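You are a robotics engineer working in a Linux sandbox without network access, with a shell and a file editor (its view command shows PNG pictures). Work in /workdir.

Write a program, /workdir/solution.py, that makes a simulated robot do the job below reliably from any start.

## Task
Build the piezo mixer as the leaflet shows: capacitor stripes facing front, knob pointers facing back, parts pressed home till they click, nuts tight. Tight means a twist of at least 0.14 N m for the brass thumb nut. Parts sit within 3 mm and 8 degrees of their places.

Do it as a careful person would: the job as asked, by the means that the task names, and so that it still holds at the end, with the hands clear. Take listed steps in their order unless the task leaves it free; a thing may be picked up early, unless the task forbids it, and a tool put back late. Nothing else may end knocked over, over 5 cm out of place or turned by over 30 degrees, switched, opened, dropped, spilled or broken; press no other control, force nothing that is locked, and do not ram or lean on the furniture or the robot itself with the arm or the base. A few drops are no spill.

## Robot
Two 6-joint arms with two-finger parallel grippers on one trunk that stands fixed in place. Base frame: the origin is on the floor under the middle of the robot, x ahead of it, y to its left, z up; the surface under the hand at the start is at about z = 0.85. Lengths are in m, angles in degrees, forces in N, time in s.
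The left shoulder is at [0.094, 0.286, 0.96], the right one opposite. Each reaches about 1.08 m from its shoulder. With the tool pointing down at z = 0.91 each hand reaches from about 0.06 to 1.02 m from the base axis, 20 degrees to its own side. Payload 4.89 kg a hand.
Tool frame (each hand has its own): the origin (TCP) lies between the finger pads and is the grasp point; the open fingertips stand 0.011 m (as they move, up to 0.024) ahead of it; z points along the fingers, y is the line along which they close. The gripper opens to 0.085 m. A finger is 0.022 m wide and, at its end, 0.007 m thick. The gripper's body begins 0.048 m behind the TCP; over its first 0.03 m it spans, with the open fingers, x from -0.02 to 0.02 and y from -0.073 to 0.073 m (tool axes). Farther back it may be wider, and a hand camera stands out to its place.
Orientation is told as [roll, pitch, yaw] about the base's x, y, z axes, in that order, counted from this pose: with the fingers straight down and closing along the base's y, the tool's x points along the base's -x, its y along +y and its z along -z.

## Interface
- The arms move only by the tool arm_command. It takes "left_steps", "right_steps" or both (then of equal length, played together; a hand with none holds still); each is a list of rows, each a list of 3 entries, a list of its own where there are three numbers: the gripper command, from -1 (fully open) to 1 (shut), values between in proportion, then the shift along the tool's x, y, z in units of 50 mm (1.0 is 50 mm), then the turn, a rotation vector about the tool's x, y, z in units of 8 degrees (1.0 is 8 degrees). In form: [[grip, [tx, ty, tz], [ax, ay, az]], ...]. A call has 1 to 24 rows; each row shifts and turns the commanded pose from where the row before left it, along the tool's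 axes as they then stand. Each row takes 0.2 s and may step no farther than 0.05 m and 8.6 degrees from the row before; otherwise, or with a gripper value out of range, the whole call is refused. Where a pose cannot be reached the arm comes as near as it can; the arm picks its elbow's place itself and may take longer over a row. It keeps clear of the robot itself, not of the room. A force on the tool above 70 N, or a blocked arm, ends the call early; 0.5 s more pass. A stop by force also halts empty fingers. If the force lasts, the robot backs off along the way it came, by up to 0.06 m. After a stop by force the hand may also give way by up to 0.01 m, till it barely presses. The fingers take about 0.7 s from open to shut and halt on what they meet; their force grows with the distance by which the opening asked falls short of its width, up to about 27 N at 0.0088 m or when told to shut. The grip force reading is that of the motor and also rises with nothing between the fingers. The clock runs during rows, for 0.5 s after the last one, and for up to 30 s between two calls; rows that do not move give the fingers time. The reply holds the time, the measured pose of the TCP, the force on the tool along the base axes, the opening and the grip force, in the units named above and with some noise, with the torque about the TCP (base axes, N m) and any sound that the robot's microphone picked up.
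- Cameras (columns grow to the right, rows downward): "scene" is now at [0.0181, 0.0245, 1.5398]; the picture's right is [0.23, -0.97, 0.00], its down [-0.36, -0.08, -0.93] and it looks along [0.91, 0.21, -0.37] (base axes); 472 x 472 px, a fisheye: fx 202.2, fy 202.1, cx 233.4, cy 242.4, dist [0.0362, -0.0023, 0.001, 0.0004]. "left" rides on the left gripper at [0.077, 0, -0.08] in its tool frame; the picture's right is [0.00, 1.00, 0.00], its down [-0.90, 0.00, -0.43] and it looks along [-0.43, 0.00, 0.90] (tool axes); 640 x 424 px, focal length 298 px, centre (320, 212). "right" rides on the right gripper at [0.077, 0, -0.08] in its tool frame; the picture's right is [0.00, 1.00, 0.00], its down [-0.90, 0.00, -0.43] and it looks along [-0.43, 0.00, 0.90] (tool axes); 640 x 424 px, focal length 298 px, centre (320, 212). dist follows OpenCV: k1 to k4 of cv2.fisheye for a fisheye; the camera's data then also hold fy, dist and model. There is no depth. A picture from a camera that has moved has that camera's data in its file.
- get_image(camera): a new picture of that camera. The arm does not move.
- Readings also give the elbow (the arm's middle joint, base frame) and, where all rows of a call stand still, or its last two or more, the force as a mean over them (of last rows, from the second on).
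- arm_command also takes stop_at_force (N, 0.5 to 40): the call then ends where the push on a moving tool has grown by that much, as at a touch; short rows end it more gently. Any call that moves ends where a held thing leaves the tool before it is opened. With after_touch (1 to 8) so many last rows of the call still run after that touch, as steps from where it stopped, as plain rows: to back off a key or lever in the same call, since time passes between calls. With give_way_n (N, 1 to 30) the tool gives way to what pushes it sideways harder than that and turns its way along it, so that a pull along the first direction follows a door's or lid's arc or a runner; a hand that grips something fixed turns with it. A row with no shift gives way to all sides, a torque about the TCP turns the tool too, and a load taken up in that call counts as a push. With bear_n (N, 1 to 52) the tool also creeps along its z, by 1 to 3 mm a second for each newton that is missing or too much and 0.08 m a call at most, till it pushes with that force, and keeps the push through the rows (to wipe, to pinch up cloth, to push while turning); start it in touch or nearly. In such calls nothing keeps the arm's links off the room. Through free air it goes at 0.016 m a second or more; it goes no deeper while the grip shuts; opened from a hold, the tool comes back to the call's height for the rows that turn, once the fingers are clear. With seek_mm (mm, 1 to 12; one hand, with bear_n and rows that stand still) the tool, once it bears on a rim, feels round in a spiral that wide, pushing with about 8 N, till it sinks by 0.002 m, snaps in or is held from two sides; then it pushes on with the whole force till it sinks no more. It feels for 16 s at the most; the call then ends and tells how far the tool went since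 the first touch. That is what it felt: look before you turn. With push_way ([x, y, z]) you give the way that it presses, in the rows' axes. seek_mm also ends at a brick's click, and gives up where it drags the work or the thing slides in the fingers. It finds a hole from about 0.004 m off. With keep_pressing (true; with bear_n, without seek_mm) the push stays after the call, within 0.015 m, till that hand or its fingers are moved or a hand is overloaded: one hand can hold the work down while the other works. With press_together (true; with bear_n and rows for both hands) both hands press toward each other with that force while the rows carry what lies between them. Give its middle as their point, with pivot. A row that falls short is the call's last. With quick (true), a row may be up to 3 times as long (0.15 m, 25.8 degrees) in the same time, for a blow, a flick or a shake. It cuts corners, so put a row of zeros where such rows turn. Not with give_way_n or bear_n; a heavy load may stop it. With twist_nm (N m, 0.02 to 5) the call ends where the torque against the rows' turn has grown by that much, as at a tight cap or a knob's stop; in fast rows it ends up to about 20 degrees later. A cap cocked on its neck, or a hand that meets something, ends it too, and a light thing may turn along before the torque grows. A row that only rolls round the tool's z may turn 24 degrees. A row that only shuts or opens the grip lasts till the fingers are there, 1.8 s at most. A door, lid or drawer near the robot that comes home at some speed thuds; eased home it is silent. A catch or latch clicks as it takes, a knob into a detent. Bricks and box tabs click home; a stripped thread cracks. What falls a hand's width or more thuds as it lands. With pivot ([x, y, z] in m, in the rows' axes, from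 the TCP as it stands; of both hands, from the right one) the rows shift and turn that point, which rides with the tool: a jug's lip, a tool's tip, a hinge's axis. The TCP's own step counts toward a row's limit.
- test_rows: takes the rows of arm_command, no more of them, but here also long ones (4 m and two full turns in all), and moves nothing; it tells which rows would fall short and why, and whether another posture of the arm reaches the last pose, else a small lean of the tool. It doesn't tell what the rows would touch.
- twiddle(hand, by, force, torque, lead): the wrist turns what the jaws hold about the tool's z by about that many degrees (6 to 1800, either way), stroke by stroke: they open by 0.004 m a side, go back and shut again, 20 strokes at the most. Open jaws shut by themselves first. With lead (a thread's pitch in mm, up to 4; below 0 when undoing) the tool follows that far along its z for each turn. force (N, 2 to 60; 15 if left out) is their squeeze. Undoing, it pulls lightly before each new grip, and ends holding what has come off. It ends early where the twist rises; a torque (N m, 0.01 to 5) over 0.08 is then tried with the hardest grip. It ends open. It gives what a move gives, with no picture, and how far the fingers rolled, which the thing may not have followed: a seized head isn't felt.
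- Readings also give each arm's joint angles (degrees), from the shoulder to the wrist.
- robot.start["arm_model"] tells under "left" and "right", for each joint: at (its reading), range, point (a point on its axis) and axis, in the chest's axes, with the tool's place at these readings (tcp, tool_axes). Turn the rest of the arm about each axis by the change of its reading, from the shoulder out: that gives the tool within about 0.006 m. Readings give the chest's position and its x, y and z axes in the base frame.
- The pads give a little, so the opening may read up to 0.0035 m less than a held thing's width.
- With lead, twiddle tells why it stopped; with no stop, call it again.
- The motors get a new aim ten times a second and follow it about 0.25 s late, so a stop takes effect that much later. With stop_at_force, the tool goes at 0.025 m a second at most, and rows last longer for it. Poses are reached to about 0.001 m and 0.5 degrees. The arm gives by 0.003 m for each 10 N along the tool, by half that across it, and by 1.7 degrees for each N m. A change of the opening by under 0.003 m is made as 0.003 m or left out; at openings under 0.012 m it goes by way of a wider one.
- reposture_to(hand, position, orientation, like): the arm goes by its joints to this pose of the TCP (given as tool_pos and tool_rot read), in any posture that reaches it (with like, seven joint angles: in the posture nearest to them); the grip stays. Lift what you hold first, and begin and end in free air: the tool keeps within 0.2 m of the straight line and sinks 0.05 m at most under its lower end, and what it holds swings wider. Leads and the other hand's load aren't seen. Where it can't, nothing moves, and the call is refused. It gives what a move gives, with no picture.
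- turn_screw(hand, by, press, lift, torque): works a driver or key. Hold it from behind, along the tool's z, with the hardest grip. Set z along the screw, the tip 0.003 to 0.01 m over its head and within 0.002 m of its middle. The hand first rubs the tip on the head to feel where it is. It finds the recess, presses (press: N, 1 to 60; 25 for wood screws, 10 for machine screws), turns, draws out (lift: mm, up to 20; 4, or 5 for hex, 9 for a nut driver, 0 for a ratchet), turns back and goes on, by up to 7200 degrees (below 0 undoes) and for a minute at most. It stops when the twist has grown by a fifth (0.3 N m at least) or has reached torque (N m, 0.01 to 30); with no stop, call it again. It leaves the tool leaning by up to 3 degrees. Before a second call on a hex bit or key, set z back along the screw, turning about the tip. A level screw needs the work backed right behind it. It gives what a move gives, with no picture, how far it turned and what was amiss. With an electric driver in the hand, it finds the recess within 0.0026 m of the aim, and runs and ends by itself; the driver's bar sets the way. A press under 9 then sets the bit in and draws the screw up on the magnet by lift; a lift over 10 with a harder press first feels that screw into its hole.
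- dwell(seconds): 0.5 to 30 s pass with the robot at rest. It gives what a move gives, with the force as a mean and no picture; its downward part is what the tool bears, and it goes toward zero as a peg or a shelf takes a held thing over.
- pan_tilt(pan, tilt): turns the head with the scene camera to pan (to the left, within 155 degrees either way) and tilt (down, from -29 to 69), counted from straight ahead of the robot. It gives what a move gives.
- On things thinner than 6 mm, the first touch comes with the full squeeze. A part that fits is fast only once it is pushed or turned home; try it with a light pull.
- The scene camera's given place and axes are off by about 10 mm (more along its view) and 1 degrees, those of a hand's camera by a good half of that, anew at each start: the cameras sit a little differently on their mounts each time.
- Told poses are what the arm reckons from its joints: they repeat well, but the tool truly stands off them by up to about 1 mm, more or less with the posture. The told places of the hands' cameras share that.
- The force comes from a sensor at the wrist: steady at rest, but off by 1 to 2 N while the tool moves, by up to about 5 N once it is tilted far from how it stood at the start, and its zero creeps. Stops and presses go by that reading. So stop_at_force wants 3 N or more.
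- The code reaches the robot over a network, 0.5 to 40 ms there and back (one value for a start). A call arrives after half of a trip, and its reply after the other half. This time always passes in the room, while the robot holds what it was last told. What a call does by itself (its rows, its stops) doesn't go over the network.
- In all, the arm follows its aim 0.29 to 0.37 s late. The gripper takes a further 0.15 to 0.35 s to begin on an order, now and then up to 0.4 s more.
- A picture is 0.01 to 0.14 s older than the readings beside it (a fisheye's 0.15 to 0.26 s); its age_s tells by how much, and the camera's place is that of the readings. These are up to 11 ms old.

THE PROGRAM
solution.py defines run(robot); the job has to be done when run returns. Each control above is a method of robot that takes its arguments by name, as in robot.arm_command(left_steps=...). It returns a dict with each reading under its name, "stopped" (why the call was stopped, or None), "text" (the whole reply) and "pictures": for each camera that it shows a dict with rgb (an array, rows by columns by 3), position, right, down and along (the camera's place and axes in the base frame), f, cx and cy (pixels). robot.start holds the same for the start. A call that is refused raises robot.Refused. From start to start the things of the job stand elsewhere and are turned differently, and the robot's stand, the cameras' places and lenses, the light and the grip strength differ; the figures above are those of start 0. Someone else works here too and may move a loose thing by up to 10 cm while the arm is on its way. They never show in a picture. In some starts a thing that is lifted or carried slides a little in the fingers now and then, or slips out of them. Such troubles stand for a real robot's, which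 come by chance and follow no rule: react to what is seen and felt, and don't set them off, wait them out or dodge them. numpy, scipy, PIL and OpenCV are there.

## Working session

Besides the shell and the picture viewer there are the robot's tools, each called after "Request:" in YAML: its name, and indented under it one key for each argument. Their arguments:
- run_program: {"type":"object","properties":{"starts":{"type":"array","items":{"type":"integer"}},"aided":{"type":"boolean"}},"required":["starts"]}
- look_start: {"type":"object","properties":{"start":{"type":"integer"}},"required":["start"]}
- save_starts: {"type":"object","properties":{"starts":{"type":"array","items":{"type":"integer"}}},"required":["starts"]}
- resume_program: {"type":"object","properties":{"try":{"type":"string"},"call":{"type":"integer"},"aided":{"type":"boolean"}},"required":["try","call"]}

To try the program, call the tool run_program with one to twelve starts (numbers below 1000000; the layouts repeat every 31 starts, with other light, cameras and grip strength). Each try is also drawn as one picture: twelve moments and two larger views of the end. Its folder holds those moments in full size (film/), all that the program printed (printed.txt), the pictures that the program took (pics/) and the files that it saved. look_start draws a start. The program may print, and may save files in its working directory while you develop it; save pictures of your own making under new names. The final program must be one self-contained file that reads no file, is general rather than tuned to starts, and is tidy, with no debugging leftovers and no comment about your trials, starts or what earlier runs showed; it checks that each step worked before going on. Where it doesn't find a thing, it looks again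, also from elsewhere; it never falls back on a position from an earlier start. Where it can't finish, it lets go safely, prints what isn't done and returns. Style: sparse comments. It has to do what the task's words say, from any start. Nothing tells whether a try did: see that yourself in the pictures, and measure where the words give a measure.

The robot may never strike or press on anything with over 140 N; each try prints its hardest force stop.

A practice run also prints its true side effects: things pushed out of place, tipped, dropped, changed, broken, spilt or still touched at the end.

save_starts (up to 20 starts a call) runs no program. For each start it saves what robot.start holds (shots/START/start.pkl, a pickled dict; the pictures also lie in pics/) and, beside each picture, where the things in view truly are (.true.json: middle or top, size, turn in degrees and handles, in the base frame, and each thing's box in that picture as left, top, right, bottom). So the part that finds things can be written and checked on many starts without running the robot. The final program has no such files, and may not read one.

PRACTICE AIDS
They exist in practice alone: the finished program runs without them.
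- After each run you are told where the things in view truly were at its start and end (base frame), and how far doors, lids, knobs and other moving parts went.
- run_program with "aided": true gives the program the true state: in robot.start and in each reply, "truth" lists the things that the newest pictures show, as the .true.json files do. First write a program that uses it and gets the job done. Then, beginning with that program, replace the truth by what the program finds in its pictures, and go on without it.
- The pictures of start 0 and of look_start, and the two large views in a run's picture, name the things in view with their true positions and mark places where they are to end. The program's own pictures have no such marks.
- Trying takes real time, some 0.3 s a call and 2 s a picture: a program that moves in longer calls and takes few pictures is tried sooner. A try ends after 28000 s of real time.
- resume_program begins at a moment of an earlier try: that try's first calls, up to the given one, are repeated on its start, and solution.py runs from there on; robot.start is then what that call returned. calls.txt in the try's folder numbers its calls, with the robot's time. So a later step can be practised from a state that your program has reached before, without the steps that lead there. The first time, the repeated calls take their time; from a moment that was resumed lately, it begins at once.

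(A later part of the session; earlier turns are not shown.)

Request:
run_program:
  starts: [2,9,4,13,18,22,6,7,11,15,19,21]
  aided: true

```text
start 2: the program ran to its end; ended at 1105 s after 578 calls; force stops 0; side effects: none; picture: runs/025_start2/film.png
truly, at the start (base frame, m): mixer chassis middle [0.691, 0.172, 0.887], turned -174.0 degrees; mixer panel middle [0.941, 0.188, 0.872], turned -87.0 degrees; purple capacitor middle [0.769, 0.468, 0.873], turned -90.0 degrees; purple capacitor middle [0.764, 0.303, 0.861], turned -67.0 degrees; orange output module middle [0.64, 0.392, 0.862], turned 20.0 degrees; red channel card middle [0.673, 0.528, 0.856], turned 84.0 degrees; yellow channel card middle [0.707, 0.343, 0.856], turned 8.0 degrees; green channel card middle [0.625, 0.325, 0.856], turned -143.0 degrees; blue channel card middle [0.951, 0.456, 0.856], turned 21.0 degrees; brass thumb nut middle [0.657, -0.014, 0.855], turned -58.0 degrees; brass thumb nut middle [0.716, -0.047, 0.855], turned -88.0 degrees; brass thumb nut middle [0.805, -0.084, 0.855], turned -76.0 degrees; red level knob middle [0.732, -0.093, 0.858], turned -47.0 degrees; yellow level knob middle [0.904, -0.064, 0.858], turned -124.0 degrees; green level knob middle [0.766, -0.03, 0.858], turned -107.0 degrees; blue level knob middle [0.821, -0.154, 0.858], turned 155.0 degrees
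truly, at the end (base frame, m): mixer chassis middle [0.691, 0.172, 0.887], turned -174.0 degrees; mixer panel middle [0.941, 0.188, 0.872], turned -87.0 degrees; block battery middle [0.758, 0.128, 0.877], turned -174.0 degrees; orange output module middle [0.61, 0.151, 0.881], turned 6.0 degrees; green channel card middle [0.699, 0.173, 0.888], turned -174.0 degrees; blue channel card middle [0.663, 0.17, 0.888], turned 6.0 degrees; brass thumb nut middle [0.657, -0.014, 0.855], turned -58.0 degrees; brass thumb nut middle [0.716, -0.047, 0.855], turned -88.0 degrees; red level knob middle [0.732, -0.093, 0.858], turned -47.0 degrees; blue level knob middle [0.821, -0.154, 0.858], turned 155.0 degrees
real 1889 cpu 168 from 10:21:49

start 9: the program ran to its end; ended at 663 s after 317 calls; force stops 0; side effects: none; picture: runs/025_start9/film.png
truly, at the start (base frame, m): mixer chassis middle [0.712, 0.166, 0.887], turned -91.0 degrees; mixer panel middle [0.898, 0.175, 0.872], turned -90.0 degrees; block battery middle [0.619, 0.431, 0.859], turned -127.0 degrees; purple capacitor middle [0.709, 0.451, 0.873], turned -87.0 degrees; purple capacitor middle [0.714, 0.355, 0.873], turned -87.0 degrees; orange output module middle [0.625, 0.37, 0.862], turned -82.0 degrees; red channel card middle [0.755, 0.545, 0.856], turned 8.0 degrees; yellow channel card middle [0.742, 0.437, 0.868], turned 3.0 degrees; green channel card middle [0.875, 0.457, 0.856], turned 88.0 degrees; blue channel card middle [0.872, 0.546, 0.856], turned -99.0 degrees; brass thumb nut middle [0.637, -0.004, 0.855], turned 20.0 degrees; brass thumb nut middle [0.571, -0.076, 0.855], turned -102.0 degrees; brass thumb nut middle [0.732, -0.009, 0.855], turned -81.0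 degrees; brass thumb nut middle [0.596, 0.068, 0.855], turned -85.0 degrees; red level knob middle [0.693, -0.051, 0.858], turned -32.0 degrees; yellow level knob middle [0.875, -0.065, 0.858], turned -161.0 degrees
truly, at the end (base frame, m): mixer chassis middle [0.711, 0.148, 0.887], turned -90.0 degrees; mixer panel middle [0.898, 0.175, 0.872], turned -90.0 degrees; block battery middle [0.764, 0.21, 0.877], turned -90.0 degrees; purple capacitor middle [0.762, 0.098, 0.885], turned -90.0 degrees; purple capacitor middle [0.763, 0.14, 0.885], turned -90.0 degrees; orange output module middle [0.722, 0.066, 0.881], turned -90.0 degrees; red channel card middle [0.69, 0.253, 0.874], turned 0.0 degrees; yellow channel card middle [0.742, 0.437, 0.868], turned 3.0 degrees; green channel card middle [0.875, 0.457, 0.856], turned 88.0 degrees; brass thumb nut middle [0.637, -0.004, 0.855], turned 20.0 degrees; brass thumb nut middle [0.571, -0.076, 0.855], turned -102.0 degrees; brass thumb nut middle [0.596, 0.068, 0.855], turned -85.0 degrees; blue level knob middle [0.664, -0.136, 0.858], turned -49.0 degrees; pink parts rack middle [0.747, 0.405, 0.857], turned -87.0 degrees; piezo mixer leaflet middle [1.089, 0.175, 0.983], turned -90.0 degrees; sponge middle [0.7, -0.43, 0.866]
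Stopped: the fingers didn't get round the red card. Not done: red card, yellow card, green card, blue card
real 1249 cpu 191 from 10:21:43

start 4: the program ran to its end; ended at 690 s after 364 calls; force stops 0; side effects: none; picture: runs/025_start4/film.png
truly, at the start (base frame, m): mixer chassis middle [0.634, 0.27, 0.887], turned -151.0 degrees; mixer panel middle [0.891, 0.269, 0.872], turned -87.0 degrees; block battery middle [0.885, 0.585, 0.859], turned 75.0 degrees; purple capacitor middle [0.719, 0.568, 0.873], turned -90.0 degrees; purple capacitor middle [0.719, 0.472, 0.873], turned -90.0 degrees; orange output module middle [0.551, 0.449, 0.862], turned 9.0 degrees; red channel card middle [0.622, 0.466, 0.856], turned -104.0 degrees; yellow channel card middle [0.888, 0.439, 0.856], turned -156.0 degrees; green channel card middle [0.954, 0.45, 0.856], turned 66.0 degrees; blue channel card middle [0.723, 0.636, 0.856], turned -149.0 degrees; brass thumb nut middle [0.647, 0.089, 0.855], turned -118.0 degrees; brass thumb nut middle [0.725, 0.027, 0.855], turned -79.0 degrees; brass thumb nut middle [0.764, 0.1, 0.855], turned -102.0 degrees; brass thumb nut middle [0.646, 0.017, 0.855], turned 171.0 degrees; red level knob middle [0.775, 0.022, 0.858], turned -61.0 degrees; yellow level knob middle [0.862, 0.072, 0.858], turned -65.0 degrees
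truly, at the end (base frame, m): mixer chassis middle [0.632, 0.269, 0.887], turned -152.0 degrees; mixer panel middle [0.891, 0.269, 0.872], turned -87.0 degrees; orange output module middle [0.551, 0.449, 0.862], turned 9.0 degrees; red channel card middle [0.702, 0.307, 0.888], turned -151.0 degrees; yellow channel card middle [0.67, 0.29, 0.888], turned 29.0 degrees; green channel card middle [0.639, 0.273, 0.888], turned -151.0 degrees; blue channel card middle [0.607, 0.256, 0.888], turned -152.0 degrees; brass thumb nut middle [0.647, 0.089, 0.855], turned -118.0 degrees; brass thumb nut middle [0.725, 0.027, 0.855], turned -79.0 degrees; brass thumb nut middle [0.764, 0.1, 0.855], turned -102.0 degrees; brass thumb nut middle [0.646, 0.017, 0.855], turned 171.0 degrees; green level knob middle [0.722, 0.095, 0.858], turned 157.0 degrees; blue level knob middle [0.689, -0.061, 0.858], turned -17.0 degrees; sprung tester contact middle [0.69, -0.445, 0.868], slid to -0.0 (shut 0.0, open 0.003); sponge middle [0.7, -0.33, 0.866]; battery tester middle [0.71, -0.47, 0.861], turned -90.0 degrees
truly, parts that move: sprung tester contact slides from 0 (shut) to 3 (open) mm: -0 at the start, -0 to -0 on the way, -0 at the end
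real 1219 cpu 113 from 10:20:44

start 13: the program ran to its end; ended at 424 s after 247 calls; force stops 0; side effects: mx card red on the floor; picture: runs/025_start13/film.png
truly, at the start (base frame, m): mixer chassis middle [0.639, 0.181, 0.887], turned 8.0 degrees; mixer panel middle [0.894, 0.208, 0.872], turned -92.0 degrees; block battery middle [0.561, 0.586, 0.859], turned -171.0 degrees; purple capacitor middle [0.74, 0.529, 0.873], turned -77.0 degrees; purple capacitor middle [0.762, 0.435, 0.873], turned -77.0 degrees; orange output module middle [0.947, 0.441, 0.862], turned 42.0 degrees; red channel card middle [0.915, 0.53, 0.856], turned 88.0 degrees; yellow channel card middle [0.92, 0.384, 0.856], turned 85.0 degrees; green channel card middle [0.777, 0.336, 0.856], turned 99.0 degrees; blue channel card middle [0.66, 0.388, 0.856], turned 83.0 degrees; brass thumb nut middle [0.623, 0.056, 0.855], turned -118.0 degrees; brass thumb nut middle [0.573, 0.004, 0.855], turned -68.0 degrees; brass thumb nut middle [0.618, 0.001, 0.855], turned 12.0 degrees; brass thumb nut middle [0.756, -0.032, 0.855], turned -61.0 degrees; red level knob middle [0.693, -0.046, 0.858], turned 59.0 degrees; yellow level knob middle [0.807, -0.007, 0.858], turned -171.0 degrees
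truly, at the end (base frame, m): mixer chassis middle [0.639, 0.181, 0.887], turned 8.0 degrees; mixer panel middle [0.894, 0.208, 0.872], turned -92.0 degrees; block battery middle [0.561, 0.586, 0.859], turned -171.0 degrees; orange output module middle [0.947, 0.441, 0.862], turned 42.0 degrees; yellow channel card middle [0.92, 0.384, 0.856], turned 85.0 degrees; brass thumb nut middle [0.623, 0.056, 0.855], turned -118.0 degrees; brass thumb nut middle [0.573, 0.004, 0.855], turned -68.0 degrees; brass thumb nut middle [0.618, 0.001, 0.855], turned 12.0 degrees; yellow level knob middle [0.807, -0.007, 0.858], turned -171.0 degrees; green level knob middle [0.766, 0.04, 0.858], turned -113.0 degrees; blue level knob middle [0.804, -0.076, 0.858], turned -13.0 degrees; large black knob middle [0.862, -0.039, 0.858], turned -124.0 degrees; green battery cell middle [0.815, -0.248, 0.859], turned 0.0 degrees; purple battery cell middle [0.815, -0.278, 0.859], turned 0.0 degrees; spare control knob middle [1.016, -0.2, 0.869], turned -61.0 degrees; top left small parts cabinet drawer middle [1.061, -0.241, 1.082], slid to 0.0 (shut 0.0, open 0.125)
truly, parts that move: top left small parts cabinet drawer slides from 0 (shut) to 125 (open) mm: 0 at the start, 0 to 0 on the way, 0 at the end
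Stopped: the red card can't be found. Not done: red card, yellow card, green card, blue card
real 820 cpu 82 from 10:21:45

start 18: the program ran to its end; ended at 947 s after 516 calls; force stops 0; side effects: none; picture: runs/025_start18/film.png
truly, at the start (base frame, m): mixer chassis middle [0.727, 0.193, 0.887], turned -91.0 degrees; mixer panel middle [0.898, 0.175, 0.872], turned -90.0 degrees; block battery middle [0.509, 0.416, 0.859], turned -146.0 degrees; purple capacitor middle [0.741, 0.478, 0.873], turned -88.0 degrees; purple capacitor middle [0.744, 0.382, 0.873], turned -88.0 degrees; orange output module middle [0.533, 0.219, 0.862], turned 124.0 degrees; red channel card middle [0.582, 0.439, 0.856], turned 3.0 degrees; yellow channel card middle [0.653, 0.523, 0.856], turned 64.0 degrees; green channel card middle [0.574, 0.276, 0.856], turned 179.0 degrees; blue channel card middle [0.906, 0.441, 0.856], turned -88.0 degrees; brass thumb nut middle [0.69, -0.027, 0.855], turned -109.0 degrees; brass thumb nut middle [0.633, -0.062, 0.855], turned -113.0 degrees; brass thumb nut middle [0.698, 0.021, 0.855], turned 170.0 degrees; brass thumb nut middle [0.725, -0.096, 0.855], turned 47.0 degrees; red level knob middle [0.899, -0.058, 0.858], turned -73.0 degrees; yellow level knob middle [0.876, -0.014, 0.858], turned -175.0 degrees
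truly, at the end (base frame, m): mixer chassis middle [0.729, 0.205, 0.887], turned -90.0 degrees; mixer panel middle [0.898, 0.175, 0.872], turned -90.0 degrees; block battery middle [0.509, 0.416, 0.859], turned -146.0 degrees; purple capacitor middle [0.744, 0.382, 0.873], turned -88.0 degrees; orange output module middle [0.533, 0.219, 0.862], turned 124.0 degrees; red channel card middle [0.729, 0.285, 0.888], turned 90.0 degrees; yellow channel card middle [0.729, 0.249, 0.888], turned 90.0 degrees; green channel card middle [0.729, 0.213, 0.888], turned -90.0 degrees; blue channel card middle [0.729, 0.177, 0.888], turned -90.0 degrees; brass thumb nut middle [0.69, -0.027, 0.855], turned -109.0 degrees; brass thumb nut middle [0.633, -0.062, 0.855], turned -113.0 degrees; brass thumb nut middle [0.698, 0.021, 0.855], turned 170.0 degrees; red level knob middle [0.899, -0.058, 0.858], turned -73.0 degrees; yellow level knob middle [0.876, -0.014, 0.858], turned -175.0 degrees; green level knob middle [0.783, -0.005, 0.858], turned -106.0 degrees; blue level knob middle [0.765, -0.054, 0.858], turned -176.0 degrees
real 1652 cpu 185 from 10:21:13

start 22: the program ran to its end; ended at 917 s after 502 calls; force stops 0; side effects: none; picture: runs/025_start22/film.png
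truly, at the start (base frame, m): mixer chassis middle [0.648, 0.181, 0.887], turned -114.0 degrees; mixer panel middle [0.879, 0.166, 0.872], turned -96.0 degrees; block battery middle [0.876, 0.467, 0.859], turned -81.0 degrees; purple capacitor middle [0.727, 0.465, 0.873], turned -88.0 degrees; purple capacitor middle [0.73, 0.369, 0.873], turned -88.0 degrees; orange output module middle [0.952, 0.355, 0.862], turned 18.0 degrees; yellow channel card middle [0.628, 0.465, 0.856], turned -30.0 degrees; green channel card middle [0.667, 0.371, 0.856], turned -91.0 degrees; blue channel card middle [0.58, 0.373, 0.856], turned -170.0 degrees; brass thumb nut middle [0.595, -0.026, 0.855], turned -96.0 degrees; brass thumb nut middle [0.674, -0.056, 0.855], turned -102.0 degrees; brass thumb nut middle [0.759, -0.011, 0.855], turned -64.0 degrees; brass thumb nut middle [0.626, -0.067, 0.855], turned -96.0 degrees; red level knob middle [0.688, -0.127, 0.858], turned -55.0 degrees; yellow level knob middle [0.801, -0.064, 0.858], turned 4.0 degrees; green level knob middle [0.875, -0.019, 0.858], turned -102.0 degrees
truly, at the end (base frame, m): mixer chassis middle [0.648, 0.181, 0.887], turned -114.0 degrees; mixer panel middle [0.88, 0.166, 0.872], turned -96.0 degrees; blue channel card middle [0.637, 0.156, 0.888], turned 66.0 degrees; brass thumb nut middle [0.595, -0.026, 0.855], turned -96.0 degrees; brass thumb nut middle [0.674, -0.056, 0.855], turned -102.0 degrees; brass thumb nut middle [0.626, -0.067, 0.855], turned -96.0 degrees; red level knob middle [0.688, -0.127, 0.858], turned -55.0 degrees; sponge middle [0.7, -0.43, 0.866]; sprung tester contact middle [0.69, -0.545, 0.868], slid to -0.0 (shut 0.0, open 0.003)
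truly, parts that move: sprung tester contact slides from 0 (shut) to 3 (open) mm: -0 at the start, -0 to -0 on the way, -0 at the end
real 1598 cpu 149 from 10:21:46

start 6: the program ran to its end; ended at 483 s after 216 calls; force stops 0; side effects: none; picture: runs/025_start6/film.png
truly, at the start (base frame, m): mixer chassis middle [0.516, 0.15, 0.887], turned -3.0 degrees; mixer panel middle [0.748, 0.175, 0.872], turned -90.0 degrees; block battery middle [0.632, 0.346, 0.859], turned -162.0 degrees; purple capacitor middle [0.462, 0.469, 0.873], turned -90.0 degrees; purple capacitor middle [0.463, 0.373, 0.873], turned -90.0 degrees; orange output module middle [0.607, 0.478, 0.862], turned 63.0 degrees; red channel card middle [0.605, 0.538, 0.856], turned -161.0 degrees; yellow channel card middle [0.743, 0.505, 0.856], turned 94.0 degrees; green channel card middle [0.727, 0.377, 0.856], turned -103.0 degrees; blue channel card middle [0.752, 0.436, 0.856], turned 85.0 degrees; brass thumb nut middle [0.506, -0.031, 0.855], turned -113.0 degrees; brass thumb nut middle [0.551, 0.001, 0.855], turned 115.0 degrees; brass thumb nut middle [0.592, -0.025, 0.855], turned -92.0 degrees; brass thumb nut middle [0.616, 0.017, 0.855], turned -105.0 degrees; red level knob middle [0.688, -0.1, 0.858], turned -63.0 degrees; yellow level knob middle [0.763, -0.036, 0.858], turned 28.0 degrees
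truly, at the end (base frame, m): mixer chassis middle [0.513, 0.15, 0.887], turned -3.0 degrees; mixer panel middle [0.748, 0.175, 0.872], turned -90.0 degrees; block battery middle [0.632, 0.346, 0.859], turned -162.0 degrees; purple capacitor middle [0.566, 0.2, 0.885], turned -3.0 degrees; purple capacitor middle [0.524, 0.202, 0.885], turned -3.0 degrees; orange output module middle [0.607, 0.478, 0.862], turned 63.0 degrees; red channel card middle [0.605, 0.538, 0.856], turned -161.0 degrees; green channel card middle [0.526, 0.15, 0.878], turned 177.0 degrees; brass thumb nut middle [0.506, -0.031, 0.855], turned -113.0 degrees; brass thumb nut middle [0.551, 0.001, 0.855], turned 115.0 degrees; brass thumb nut middle [0.592, -0.025, 0.855], turned -92.0 degrees; green level knob middle [0.6, -0.069, 0.858], turned -121.0 degrees; panel rest middle [0.748, 0.175, 0.856], turned -90.0 degrees; pink parts rack middle [0.498, 0.421, 0.857], turned -89.0 degrees; piezo mixer leaflet middle [0.939, 0.175, 0.983], turned -90.0 degrees
Stopped: the fingers didn't close on the green card as expected. Not done: green card, blue card
real 1028 cpu 150 from 10:20:44

start 7: the program ran to its end; ended at 556 s after 304 calls; force stops 0; side effects: none; picture: runs/025_start7/film.png
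truly, at the start (base frame, m): mixer chassis middle [0.641, 0.165, 0.887], turned 69.0 degrees; mixer panel middle [0.893, 0.162, 0.872], turned -91.0 degrees; block battery middle [0.639, 0.431, 0.859], turned -23.0 degrees; purple capacitor middle [0.741, 0.459, 0.873], turned -94.0 degrees; purple capacitor middle [0.734, 0.363, 0.873], turned -95.0 degrees; orange output module middle [0.919, 0.35, 0.862], turned -11.0 degrees; red channel card middle [0.895, 0.518, 0.856], turned 7.0 degrees; yellow channel card middle [0.768, 0.455, 0.871], turned 173.0 degrees; green channel card middle [0.992, 0.434, 0.856], turned 67.0 degrees; blue channel card middle [0.772, 0.53, 0.856], turned -41.0 degrees; brass thumb nut middle [0.686, -0.022, 0.855], turned -92.0 degrees; brass thumb nut middle [0.6, -0.042, 0.855], turned -109.0 degrees; brass thumb nut middle [0.746, -0.013, 0.855], turned -98.0 degrees; brass thumb nut middle [0.649, -0.074, 0.855], turned -70.0 degrees; red level knob middle [0.732, -0.074, 0.858], turned 151.0 degrees; yellow level knob middle [0.778, -0.051, 0.858], turned -171.0 degrees
truly, at the end (base frame, m): mixer chassis middle [0.642, 0.165, 0.887], turned 69.0 degrees; mixer panel middle [0.893, 0.162, 0.872], turned -91.0 degrees; block battery middle [0.571, 0.125, 0.877], turned 69.0 degrees; orange output module middle [0.919, 0.35, 0.862], turned -11.0 degrees; red channel card middle [0.613, 0.09, 0.888], turned -111.0 degrees; yellow channel card middle [0.626, 0.124, 0.888], turned -111.0 degrees; brass thumb nut middle [0.6, -0.042, 0.855], turned -109.0 degrees; brass thumb nut middle [0.746, -0.013, 0.855], turned -98.0 degrees; brass thumb nut middle [0.649, -0.074, 0.855], turned -70.0 degrees; yellow level knob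 middle [0.778, -0.051, 0.858], turned -171.0 degrees; green level knob middle [0.786, 0.013, 0.858], turned -63.0 degrees; blue level knob middle [0.667, -0.14, 0.858], turned -39.0 degrees; sponge middle [0.7, -0.43, 0.866]
real 1066 cpu 125 from 10:21:19

start 11: the program ran to its end; ended at 782 s after 347 calls; force stops 0; side effects: none; picture: runs/025_start11/film.png
truly, at the start (base frame, m): mixer chassis middle [0.43, 0.169, 0.887], turned -17.0 degrees; mixer panel middle [0.737, 0.146, 0.872], turned -91.0 degrees; block battery middle [0.754, 0.359, 0.859], turned -154.0 degrees; purple capacitor middle [0.567, 0.489, 0.873], turned -82.0 degrees; purple capacitor middle [0.581, 0.394, 0.873], turned -82.0 degrees; orange output module middle [0.613, 0.437, 0.868], turned -175.0 degrees; red channel card middle [0.5, 0.42, 0.856], turned 96.0 degrees; yellow channel card middle [0.788, 0.432, 0.856], turned 150.0 degrees; green channel card middle [0.659, 0.301, 0.856], turned -102.0 degrees; blue channel card middle [0.743, 0.518, 0.856], turned -72.0 degrees; brass thumb nut middle [0.43, 0.003, 0.855], turned -72.0 degrees; brass thumb nut middle [0.511, 0.003, 0.855], turned -80.0 degrees; brass thumb nut middle [0.532, -0.044, 0.855], turned -116.0 degrees; brass thumb nut middle [0.546, -0.093, 0.855], turned -112.0 degrees; red level knob middle [0.614, -0.019, 0.858], turned -54.0 degrees; yellow level knob middle [0.618, 0.024, 0.858], turned -163.0 degrees
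truly, at the end (base frame, m): mixer chassis middle [0.43, 0.168, 0.887], turned -17.0 degrees; mixer panel middle [0.737, 0.146, 0.872], turned -91.0 degrees; block battery middle [0.385, 0.236, 0.877], turned -17.0 degrees; purple capacitor middle [0.371, -0.04, 0.866], turned 97.0 degrees; purple capacitor middle [0.452, 0.216, 0.886], turned -17.0 degrees; orange output module middle [0.613, 0.437, 0.868], turned -175.0 degrees; red channel card middle [0.5, 0.42, 0.856], turned 96.0 degrees; green channel card middle [0.659, 0.301, 0.856], turned -102.0 degrees; brass thumb nut middle [0.43, 0.003, 0.855], turned -72.0 degrees; brass thumb nut middle [0.511, 0.003, 0.855], turned -80.0 degrees; brass thumb nut middle [0.546, -0.093, 0.855], turned -112.0 degrees; yellow level knob middle [0.618, 0.024, 0.858], turned -163.0 degrees; blue parts tray middle [0.665, -0.34, 0.861], turned -90.0 degrees; sponge middle [0.55, -0.43, 0.866]
Stopped: the capacitor didn't get into its seat. Not done: capacitor, module
real 1311 cpu 193 from 10:20:44

start 15: the program ran to its end; ended at 839 s after 425 calls; force stops 0; side effects: none; picture: runs/025_start15/film.png
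truly, at the start (base frame, m): mixer chassis middle [0.657, 0.166, 0.887], turned -81.0 degrees; mixer panel middle [0.858, 0.182, 0.872], turned -92.0 degrees; block battery middle [0.885, 0.376, 0.859], turned 122.0 degrees; purple capacitor middle [0.719, 0.468, 0.873], turned -90.0 degrees; purple capacitor middle [0.719, 0.372, 0.873], turned -90.0 degrees; orange output module middle [0.501, 0.249, 0.862], turned -60.0 degrees; red channel card middle [0.633, 0.376, 0.856], turned -132.0 degrees; yellow channel card middle [0.86, 0.514, 0.856], turned -88.0 degrees; green channel card middle [0.617, 0.519, 0.856], turned 164.0 degrees; blue channel card middle [0.584, 0.452, 0.856], turned -117.0 degrees; brass thumb nut middle [0.687, -0.008, 0.855], turned -100.0 degrees; brass thumb nut middle [0.557, -0.015, 0.855], turned -55.0 degrees; brass thumb nut middle [0.733, -0.01, 0.855], turned -92.0 degrees; brass thumb nut middle [0.67, -0.101, 0.855], turned -68.0 degrees; red level knob middle [0.826, -0.1, 0.858], turned -28.0 degrees; yellow level knob middle [0.901, -0.019, 0.858], turned 127.0 degrees
truly, at the end (base frame, m): mixer chassis middle [0.655, 0.165, 0.887], turned -81.0 degrees; mixer panel middle [0.858, 0.182, 0.872], turned -92.0 degrees; block battery middle [0.885, 0.376, 0.859], turned 122.0 degrees; purple capacitor middle [0.707, 0.164, 0.886], turned -81.0 degrees; purple capacitor middle [0.714, 0.123, 0.885], turned -81.0 degrees; orange output module middle [0.679, 0.086, 0.888], turned 99.0 degrees; red channel card middle [0.633, 0.376, 0.856], turned -132.0 degrees; green channel card middle [0.617, 0.519, 0.856], turned 164.0 degrees; blue channel card middle [0.584, 0.452, 0.856], turned -117.0 degrees; brass thumb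 nut middle [0.687, -0.008, 0.855], turned -100.0 degrees; brass thumb nut middle [0.557, -0.015, 0.855], turned -55.0 degrees; brass thumb nut middle [0.733, -0.01, 0.855], turned -92.0 degrees; brass thumb nut middle [0.67, -0.101, 0.855], turned -68.0 degrees; red level knob middle [0.826, -0.1, 0.858], turned -28.0 degrees; yellow level knob middle [0.901, -0.019, 0.858], turned 127.0 degrees; green level knob middle [0.852, 0.02, 0.858], turned -74.0 degrees
real 1522 cpu 193 from 10:21:16

start 19: the program ran to its end; ended at 564 s after 346 calls; force stops 0; side effects: none; picture: runs/025_start19/film.png
truly, at the start (base frame, m): mixer chassis middle [0.57, 0.275, 0.887], turned -90.0 degrees; mixer panel middle [0.745, 0.274, 0.872], turned -92.0 degrees; block battery middle [0.721, 0.451, 0.859], turned -92.0 degrees; purple capacitor middle [0.569, 0.568, 0.873], turned -90.0 degrees; purple capacitor middle [0.474, 0.442, 0.861], turned 88.0 degrees; orange output module middle [0.802, 0.532, 0.862], turned -140.0 degrees; red channel card middle [0.437, 0.292, 0.856], turned 163.0 degrees; yellow channel card middle [0.726, 0.525, 0.856], turned 10.0 degrees; blue channel card middle [0.498, 0.518, 0.856], turned 68.0 degrees; brass thumb nut middle [0.457, 0.115, 0.855], turned 46.0 degrees; brass thumb nut middle [0.521, 0.057, 0.855], turned -78.0 degrees; brass thumb nut middle [0.588, 0.118, 0.855], turned -91.0 degrees; brass thumb nut middle [0.519, -0.012, 0.855], turned -165.0 degrees; red level knob middle [0.764, 0.112, 0.858], turned -82.0 degrees; yellow level knob middle [0.703, 0.071, 0.858], turned -162.0 degrees; green level knob middle [0.609, 0.063, 0.858], turned -70.0 degrees
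truly, at the end (base frame, m): mixer chassis middle [0.571, 0.275, 0.887], turned -90.0 degrees; mixer panel middle [0.572, 0.274, 0.92], turned -90.0 degrees; block battery middle [0.721, 0.451, 0.859], turned -92.0 degrees; red channel card middle [0.437, 0.292, 0.856], turned 163.0 degrees; yellow channel card middle [0.726, 0.525, 0.856], turned 10.0 degrees; blue channel card middle [0.498, 0.518, 0.856], turned 68.0 degrees; brass thumb nut middle [0.457, 0.115, 0.855], turned 46.0 degrees; brass thumb nut middle [0.521, 0.057, 0.855], turned -78.0 degrees; brass thumb nut middle [0.588, 0.118, 0.855], turned -91.0 degrees; brass thumb nut middle [0.519, -0.012, 0.855], turned -165.0 degrees; red level knob middle [0.525, 0.355, 0.921], turned -92.0 degrees; yellow level knob middle [0.525, 0.319, 0.921], turned -89.0 degrees; green level knob middle [0.525, 0.283, 0.921], turned -89.0 degrees; blue level knob middle [0.525, 0.247, 0.921], turned -92.0 degrees; large black knob middle [0.535, 0.201, 0.921], turned -91.0 degrees; sprung tester contact middle [0.54, -0.445, 0.868], slid to -0.0 (shut 0.0, open 0.003)
truly, parts that move: sprung tester contact slides from 0 (shut) to 3 (open) mm: -0 at the start, -0 to -0 on the way, -0 at the end; middle left small parts cabinet drawer slides from 0 (shut) to 125 (open) mm: 0 at the start, 0 to 0 on the way, 0 at the end; bottom left small parts cabinet drawer slides from 0 (shut) to 125 (open) mm: 0 at the start, 0 to 0 on the way, 0 at the end
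real 1175 cpu 140 from 10:20:44

start 21: the program ran to its end; ended at 760 s after 410 calls; force stops 0; side effects: none; picture: runs/025_start21/film.png
truly, at the start (base frame, m): mixer chassis middle [0.779, 0.183, 0.887], turned -90.0 degrees; mixer panel middle [0.948, 0.175, 0.872], turned -90.0 degrees; block battery middle [0.973, 0.455, 0.859], turned 49.0 degrees; purple capacitor middle [0.763, 0.461, 0.873], turned -98.0 degrees; purple capacitor middle [0.749, 0.366, 0.873], turned -98.0 degrees; orange output module middle [0.912, 0.415, 0.862], turned 156.0 degrees; red channel card middle [0.77, 0.542, 0.856], turned 123.0 degrees; yellow channel card middle [0.906, 0.345, 0.856], turned -47.0 degrees; green channel card middle [0.58, 0.225, 0.856], turned -112.0 degrees; blue channel card middle [0.988, 0.368, 0.856], turned 56.0 degrees; brass thumb nut middle [0.651, 0.093, 0.855], turned -56.0 degrees; brass thumb nut middle [0.742, -0.053, 0.855], turned 77.0 degrees; brass thumb nut middle [0.808, -0.021, 0.855], turned -77.0 degrees; brass thumb nut middle [0.752, -0.103, 0.855], turned -79.0 degrees; yellow level knob middle [0.807, -0.063, 0.858], turned 168.0 degrees; green level knob middle [0.861, -0.028, 0.858], turned -90.0 degrees
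truly, at the end (base frame, m): mixer chassis middle [0.779, 0.182, 0.887], turned -89.0 degrees; mixer panel middle [0.779, 0.181, 0.92], turned -89.0 degrees; green channel card middle [0.58, 0.225, 0.856], turned -112.0 degrees; brass thumb nut middle [0.719, 0.063, 0.917], turned -65.0 degrees; brass thumb nut middle [0.501, 0.03, 0.855], turned -138.0 degrees; brass thumb nut middle [0.625, -0.074, 0.86], turned -122.0 degrees; red level knob middle [0.987, -0.025, 0.858], turned -84.0 degrees; green level knob middle [0.861, -0.028, 0.858], turned -90.0 degrees; blue level knob middle [0.874, -0.079, 0.858], turned -51.0 degrees; large black knob middle [0.744, 0.107, 0.921], turned -90.0 degrees
truly, parts that move: middle left small parts cabinet drawer slides from 0 (shut) to 125 (open) mm: 0 at the start, 0 to 0 on the way, 0 at the end; bottom left small parts cabinet drawer slides from 0 (shut) to 125 (open) mm: 0 at the start, 0 to 0 on the way, 0 at the end; top left small parts cabinet drawer slides from 0 (shut) to 125 (open) mm: 0 at the start, 0 to 0 on the way, 0 at the end
real 1411 cpu 134 from 10:21:17
```

```bash
cd /workdir; ls runs | tail -30; wc -l src/*; grep -E "=====|TROUBLE|SABOT|^found|^plan" runs/025_start15/out.txt | head -50
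```

```text
023_start103
023_start104
023_start105
023_start106
023_start107
023_start108
023_start109
024_start1
024_start10
024_start12
024_start14
024_start16
024_start20
024_start24
024_start3
024_start5
024_start8
025_start11
025_start13
025_start15
025_start18
025_start19
025_start2
025_start21
025_start22
025_start4
025_start6
025_start7
025_start9
zz
   125 src/10_kin.py
    78 src/15_colour.py
   153 src/20_shape.py
   123 src/25_parts.py
   224 src/30_fit.py
   291 src/40_find.py
   233 src/45_bench.py
    96 src/50_room.py
   167 src/55_grasp.py
   118 src/60_arm.py
    60 src/65_kinds.py
    90 src/70_route.py
   490 src/80_job.py
  2248 total
found chassis [657.2 166.5 886.7] [-0. -0. 10.] True 1.56 E[0.2 0.5 0. ] tilt 0/0 yaw -0.4
found rack [754.7 420.  857. ] [ 0.  0. 10.] True 1.43 E-
found panel [858.2 182.4 872.4] [-0.1  0.1 10. ] True 2.49 E[0.2 0.4 0.4] tilt 1/0 yaw 0.1
found battery [885.6 376.5 858.4] [ 0. -0. 10.] True 1.42 E[ 0.6  0.5 -0.6] tilt 0/0 yaw 0.6
found capacitor [719.7 468.7 872.9] [-0. -0. 10.] True 1.69 E[ 0.7  0.7 -0.1] tilt 0/0 yaw 3.4
found capacitor [719.7 372.2 873. ] [-0. -0. 10.] True 1.5 E[ 0.7  0.2 -0. ] tilt 0/0 yaw 1.3
found module [500.8 248.8 861.5] [ 0. -0. 10.] True 1.9 E[-0.2 -0.2 -0.5] tilt 0/0 yaw -0.5
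found red card [633.  376.4 855.8] [-10.   0.   0.] True 1.59 E[-0.   0.4 -0.2] tilt 90/90 yaw -0.2
found yellow card [861.9 515.  855.8] [-10.  -0.  -0.] True 1.44 E-
found green card [617.1 520.1 855.8] [-10.  -0.   0.] True 1.8 E[ 0.1  1.1 -0.2] tilt 90/90 yaw 0.6
found blue card [583.7 452.4 855.8] [-10.   0.   0.] True 1.36 E[-0.3  0.4 -0.2] tilt 90/90 yaw -0.8
found nut [557.4 -14.8 855. ] [-0. -0. 10.] True 1.67 E[ 0.4  0.2 -0. ] tilt 0/0 yaw 0.0
found nut [686.3  -7.3 855. ] [ 0.  0. 10.] True 1.65 E[-0.7  0.7 -0. ] tilt 0/0 yaw 0.0
found nut [ 669.7 -100.1  855. ] [-0.  0. 10.] True 1.63 E[-0.3  0.9 -0. ] tilt 0/0 yaw 0.0
found nut [733.2  -9.1 855. ] [ 0. -0. 10.] True 1.6 E[ 0.2  0.9 -0. ] tilt 0/0 yaw 0.0
found red knob [825.9 -98.9 857.8] [ 0. -0. 10.] True 1.74 E[-0.1  1.1 -0.2] tilt 0/0 yaw -3.3
found yellow knob [900.4 -18.6 857.8] [-0. -0. 10.] True 1.68 E[-0.6  0.4 -0.2] tilt 0/0 yaw -0.4
found green knob [852.2  20.7 857.8] [ 0.  0. 10.] True 1.52 E[ 0.2  0.7 -0.2] tilt 0/0 yaw 1.0
found blue knob [ 768.5 -115.5  857.8] [ 0. -0. 10.] True 1.63 E-
found black knob [ 878.4 -104.4  857.8] [-0. -0. 10.] True 1.56 E-
===== capacitor cpu 56
plan capacitor True [('left', np.float64(0.1), array([ -0. ,  -0. ,  27.3,   0. ,   0. , -10. ]))]
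SABOTAGE 0 2
TROUBLE the capacitor slipped out of the fingers
found capacitor [744.2 210.2 860.8] [ 2.8 -9.6  0. ] True 2.6 E[ 1.2  0.2 -0.2] tilt 90/90 yaw -89.1
found capacitor [742.9 210.  862.5] [ 3.1 -9.5 -0.3] False 1.95 E[-0.1 -0.   1.5] tilt 91/90 yaw -89.3
plan capacitor False [('left', np.float64(6.1), array([ -0. , -23.1,  16.4,   0. ,   9.7,  -2.6]))]
found capacitor [441.5  29.1 860.8] [  0.5 -10.    0. ] True 1.59 E[ 0.5 -0.9 -0.2] tilt 90/90 yaw 89.5
found capacitor [440.6  30.3 860.8] [ -0. -10.  -0.] True 0.95 E[-0.4  0.3 -0.2] tilt 90/90 yaw -89.6
plan capacitor True [('left', np.float64(0.1), array([ -0. , -16.3,  -4. ,   0. ,  10. ,   0. ])), ('right', np.float64(4.5), array([ -0. ,  -1.6,  34.2,   0. ,   0.9, -10. ]))]
TROUBLE the capacitor slipped out of the fingers
found capacitor [761.5  94.7 860.7] [ 7.6 -6.5 -0. ] True 1.85 E[ 0.5  0.7 -0.3] tilt 90/90 yaw 89.5
found capacitor [760.9  95.1 862.5] [ 7.8 -6.2  0.4] False 2.13 E[-0.1  1.1  1.5] tilt 88/90 yaw 89.2
plan capacitor False [('left', np.float64(8.6), array([ 16.2, -24.1,  15.8,  -7.8,   6.2,  -0.4]))]
plan capacitor False [('left', np.float64(10.4), array([ 15.9, -26.7,  12.5,  -7.6,   6.5,   0. ]))]
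found capacitor [441.2  32.6 860.6] [ 9.6 -2.7 -0. ] True 1.95 E[ 0.2  1.6 -0.4] tilt 90/90 yaw 89.1
found capacitor [441.2  31.5 860.7] [ 9.3 -3.6 -0. ] True 1.55 E[ 0.2  0.5 -0.3] tilt 90/90 yaw 89.0
plan capacitor True [('right', np.float64(0.3), array([15.3, -5.6, -4. , -9.4,  3.4,  0. ])), ('left', np.float64(6.5), array([ -0. ,   0. ,  34.3,   0. ,   0. , -10. ]))]
found capacitor [516.9 -49.2 860.6] [-9.8 -2.   0. ] True 1.87 E[ 0.9 -0.2 -0.4] tilt 90/90 yaw -89.9
found capacitor [516.1 -49.5 860.6] [-9.9 -1.6  0. ] True 1.24 E[ 0.1 -0.5 -0.4] tilt 90/90 yaw 90.0
found nut [557.4 -15.5 855. ] [-0. -0. 10.] True 1.82 E[ 0.4 -0.5  0. ] tilt 0/0 yaw 0.0
plan capacitor True [('right', np.float64(0.4), array([-16. ,  -2.8,  -4. ,   9.8,   1.7,   0. ])), ('left', np.float64(6.2), array([ -0. ,   0. ,  34.3,   0. ,   0. , -10. ]))]
SABOTAGE 2 2
TROUBLE the capacitor slipped out of the fingers
found capacitor [715.  142.5 887.2] [-9.   2.9 -3.3] False 1.8 E[ 3.  -4.5  4.2] tilt 109/66 yaw 1.4
found capacitor [712.2 146.8 884.3] [-8.9 -1.   4.5] False 1.8 E[ 0.2 -0.2  1.3] tilt 63/66 yaw 1.9
plan capacitor True [('left', np.float64(5.9), array([-13.9,   0. ,  29.9,   4.2,   0. ,  -9.1]))]
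TROUBLE the capacitor didn't find its seat
found capacitor [443.9   7.3 860.6] [-10.   -0.4  -0. ] True 0.97 E[-0.1 -2.7 -0.4] tilt 90/90 yaw 3.6
found capacitor [443.9   7.4 865.9] [  0.   0. -10.] True 1.31 E[-0.1 -2.6  4.9] tilt 180/90 yaw -0.1
```

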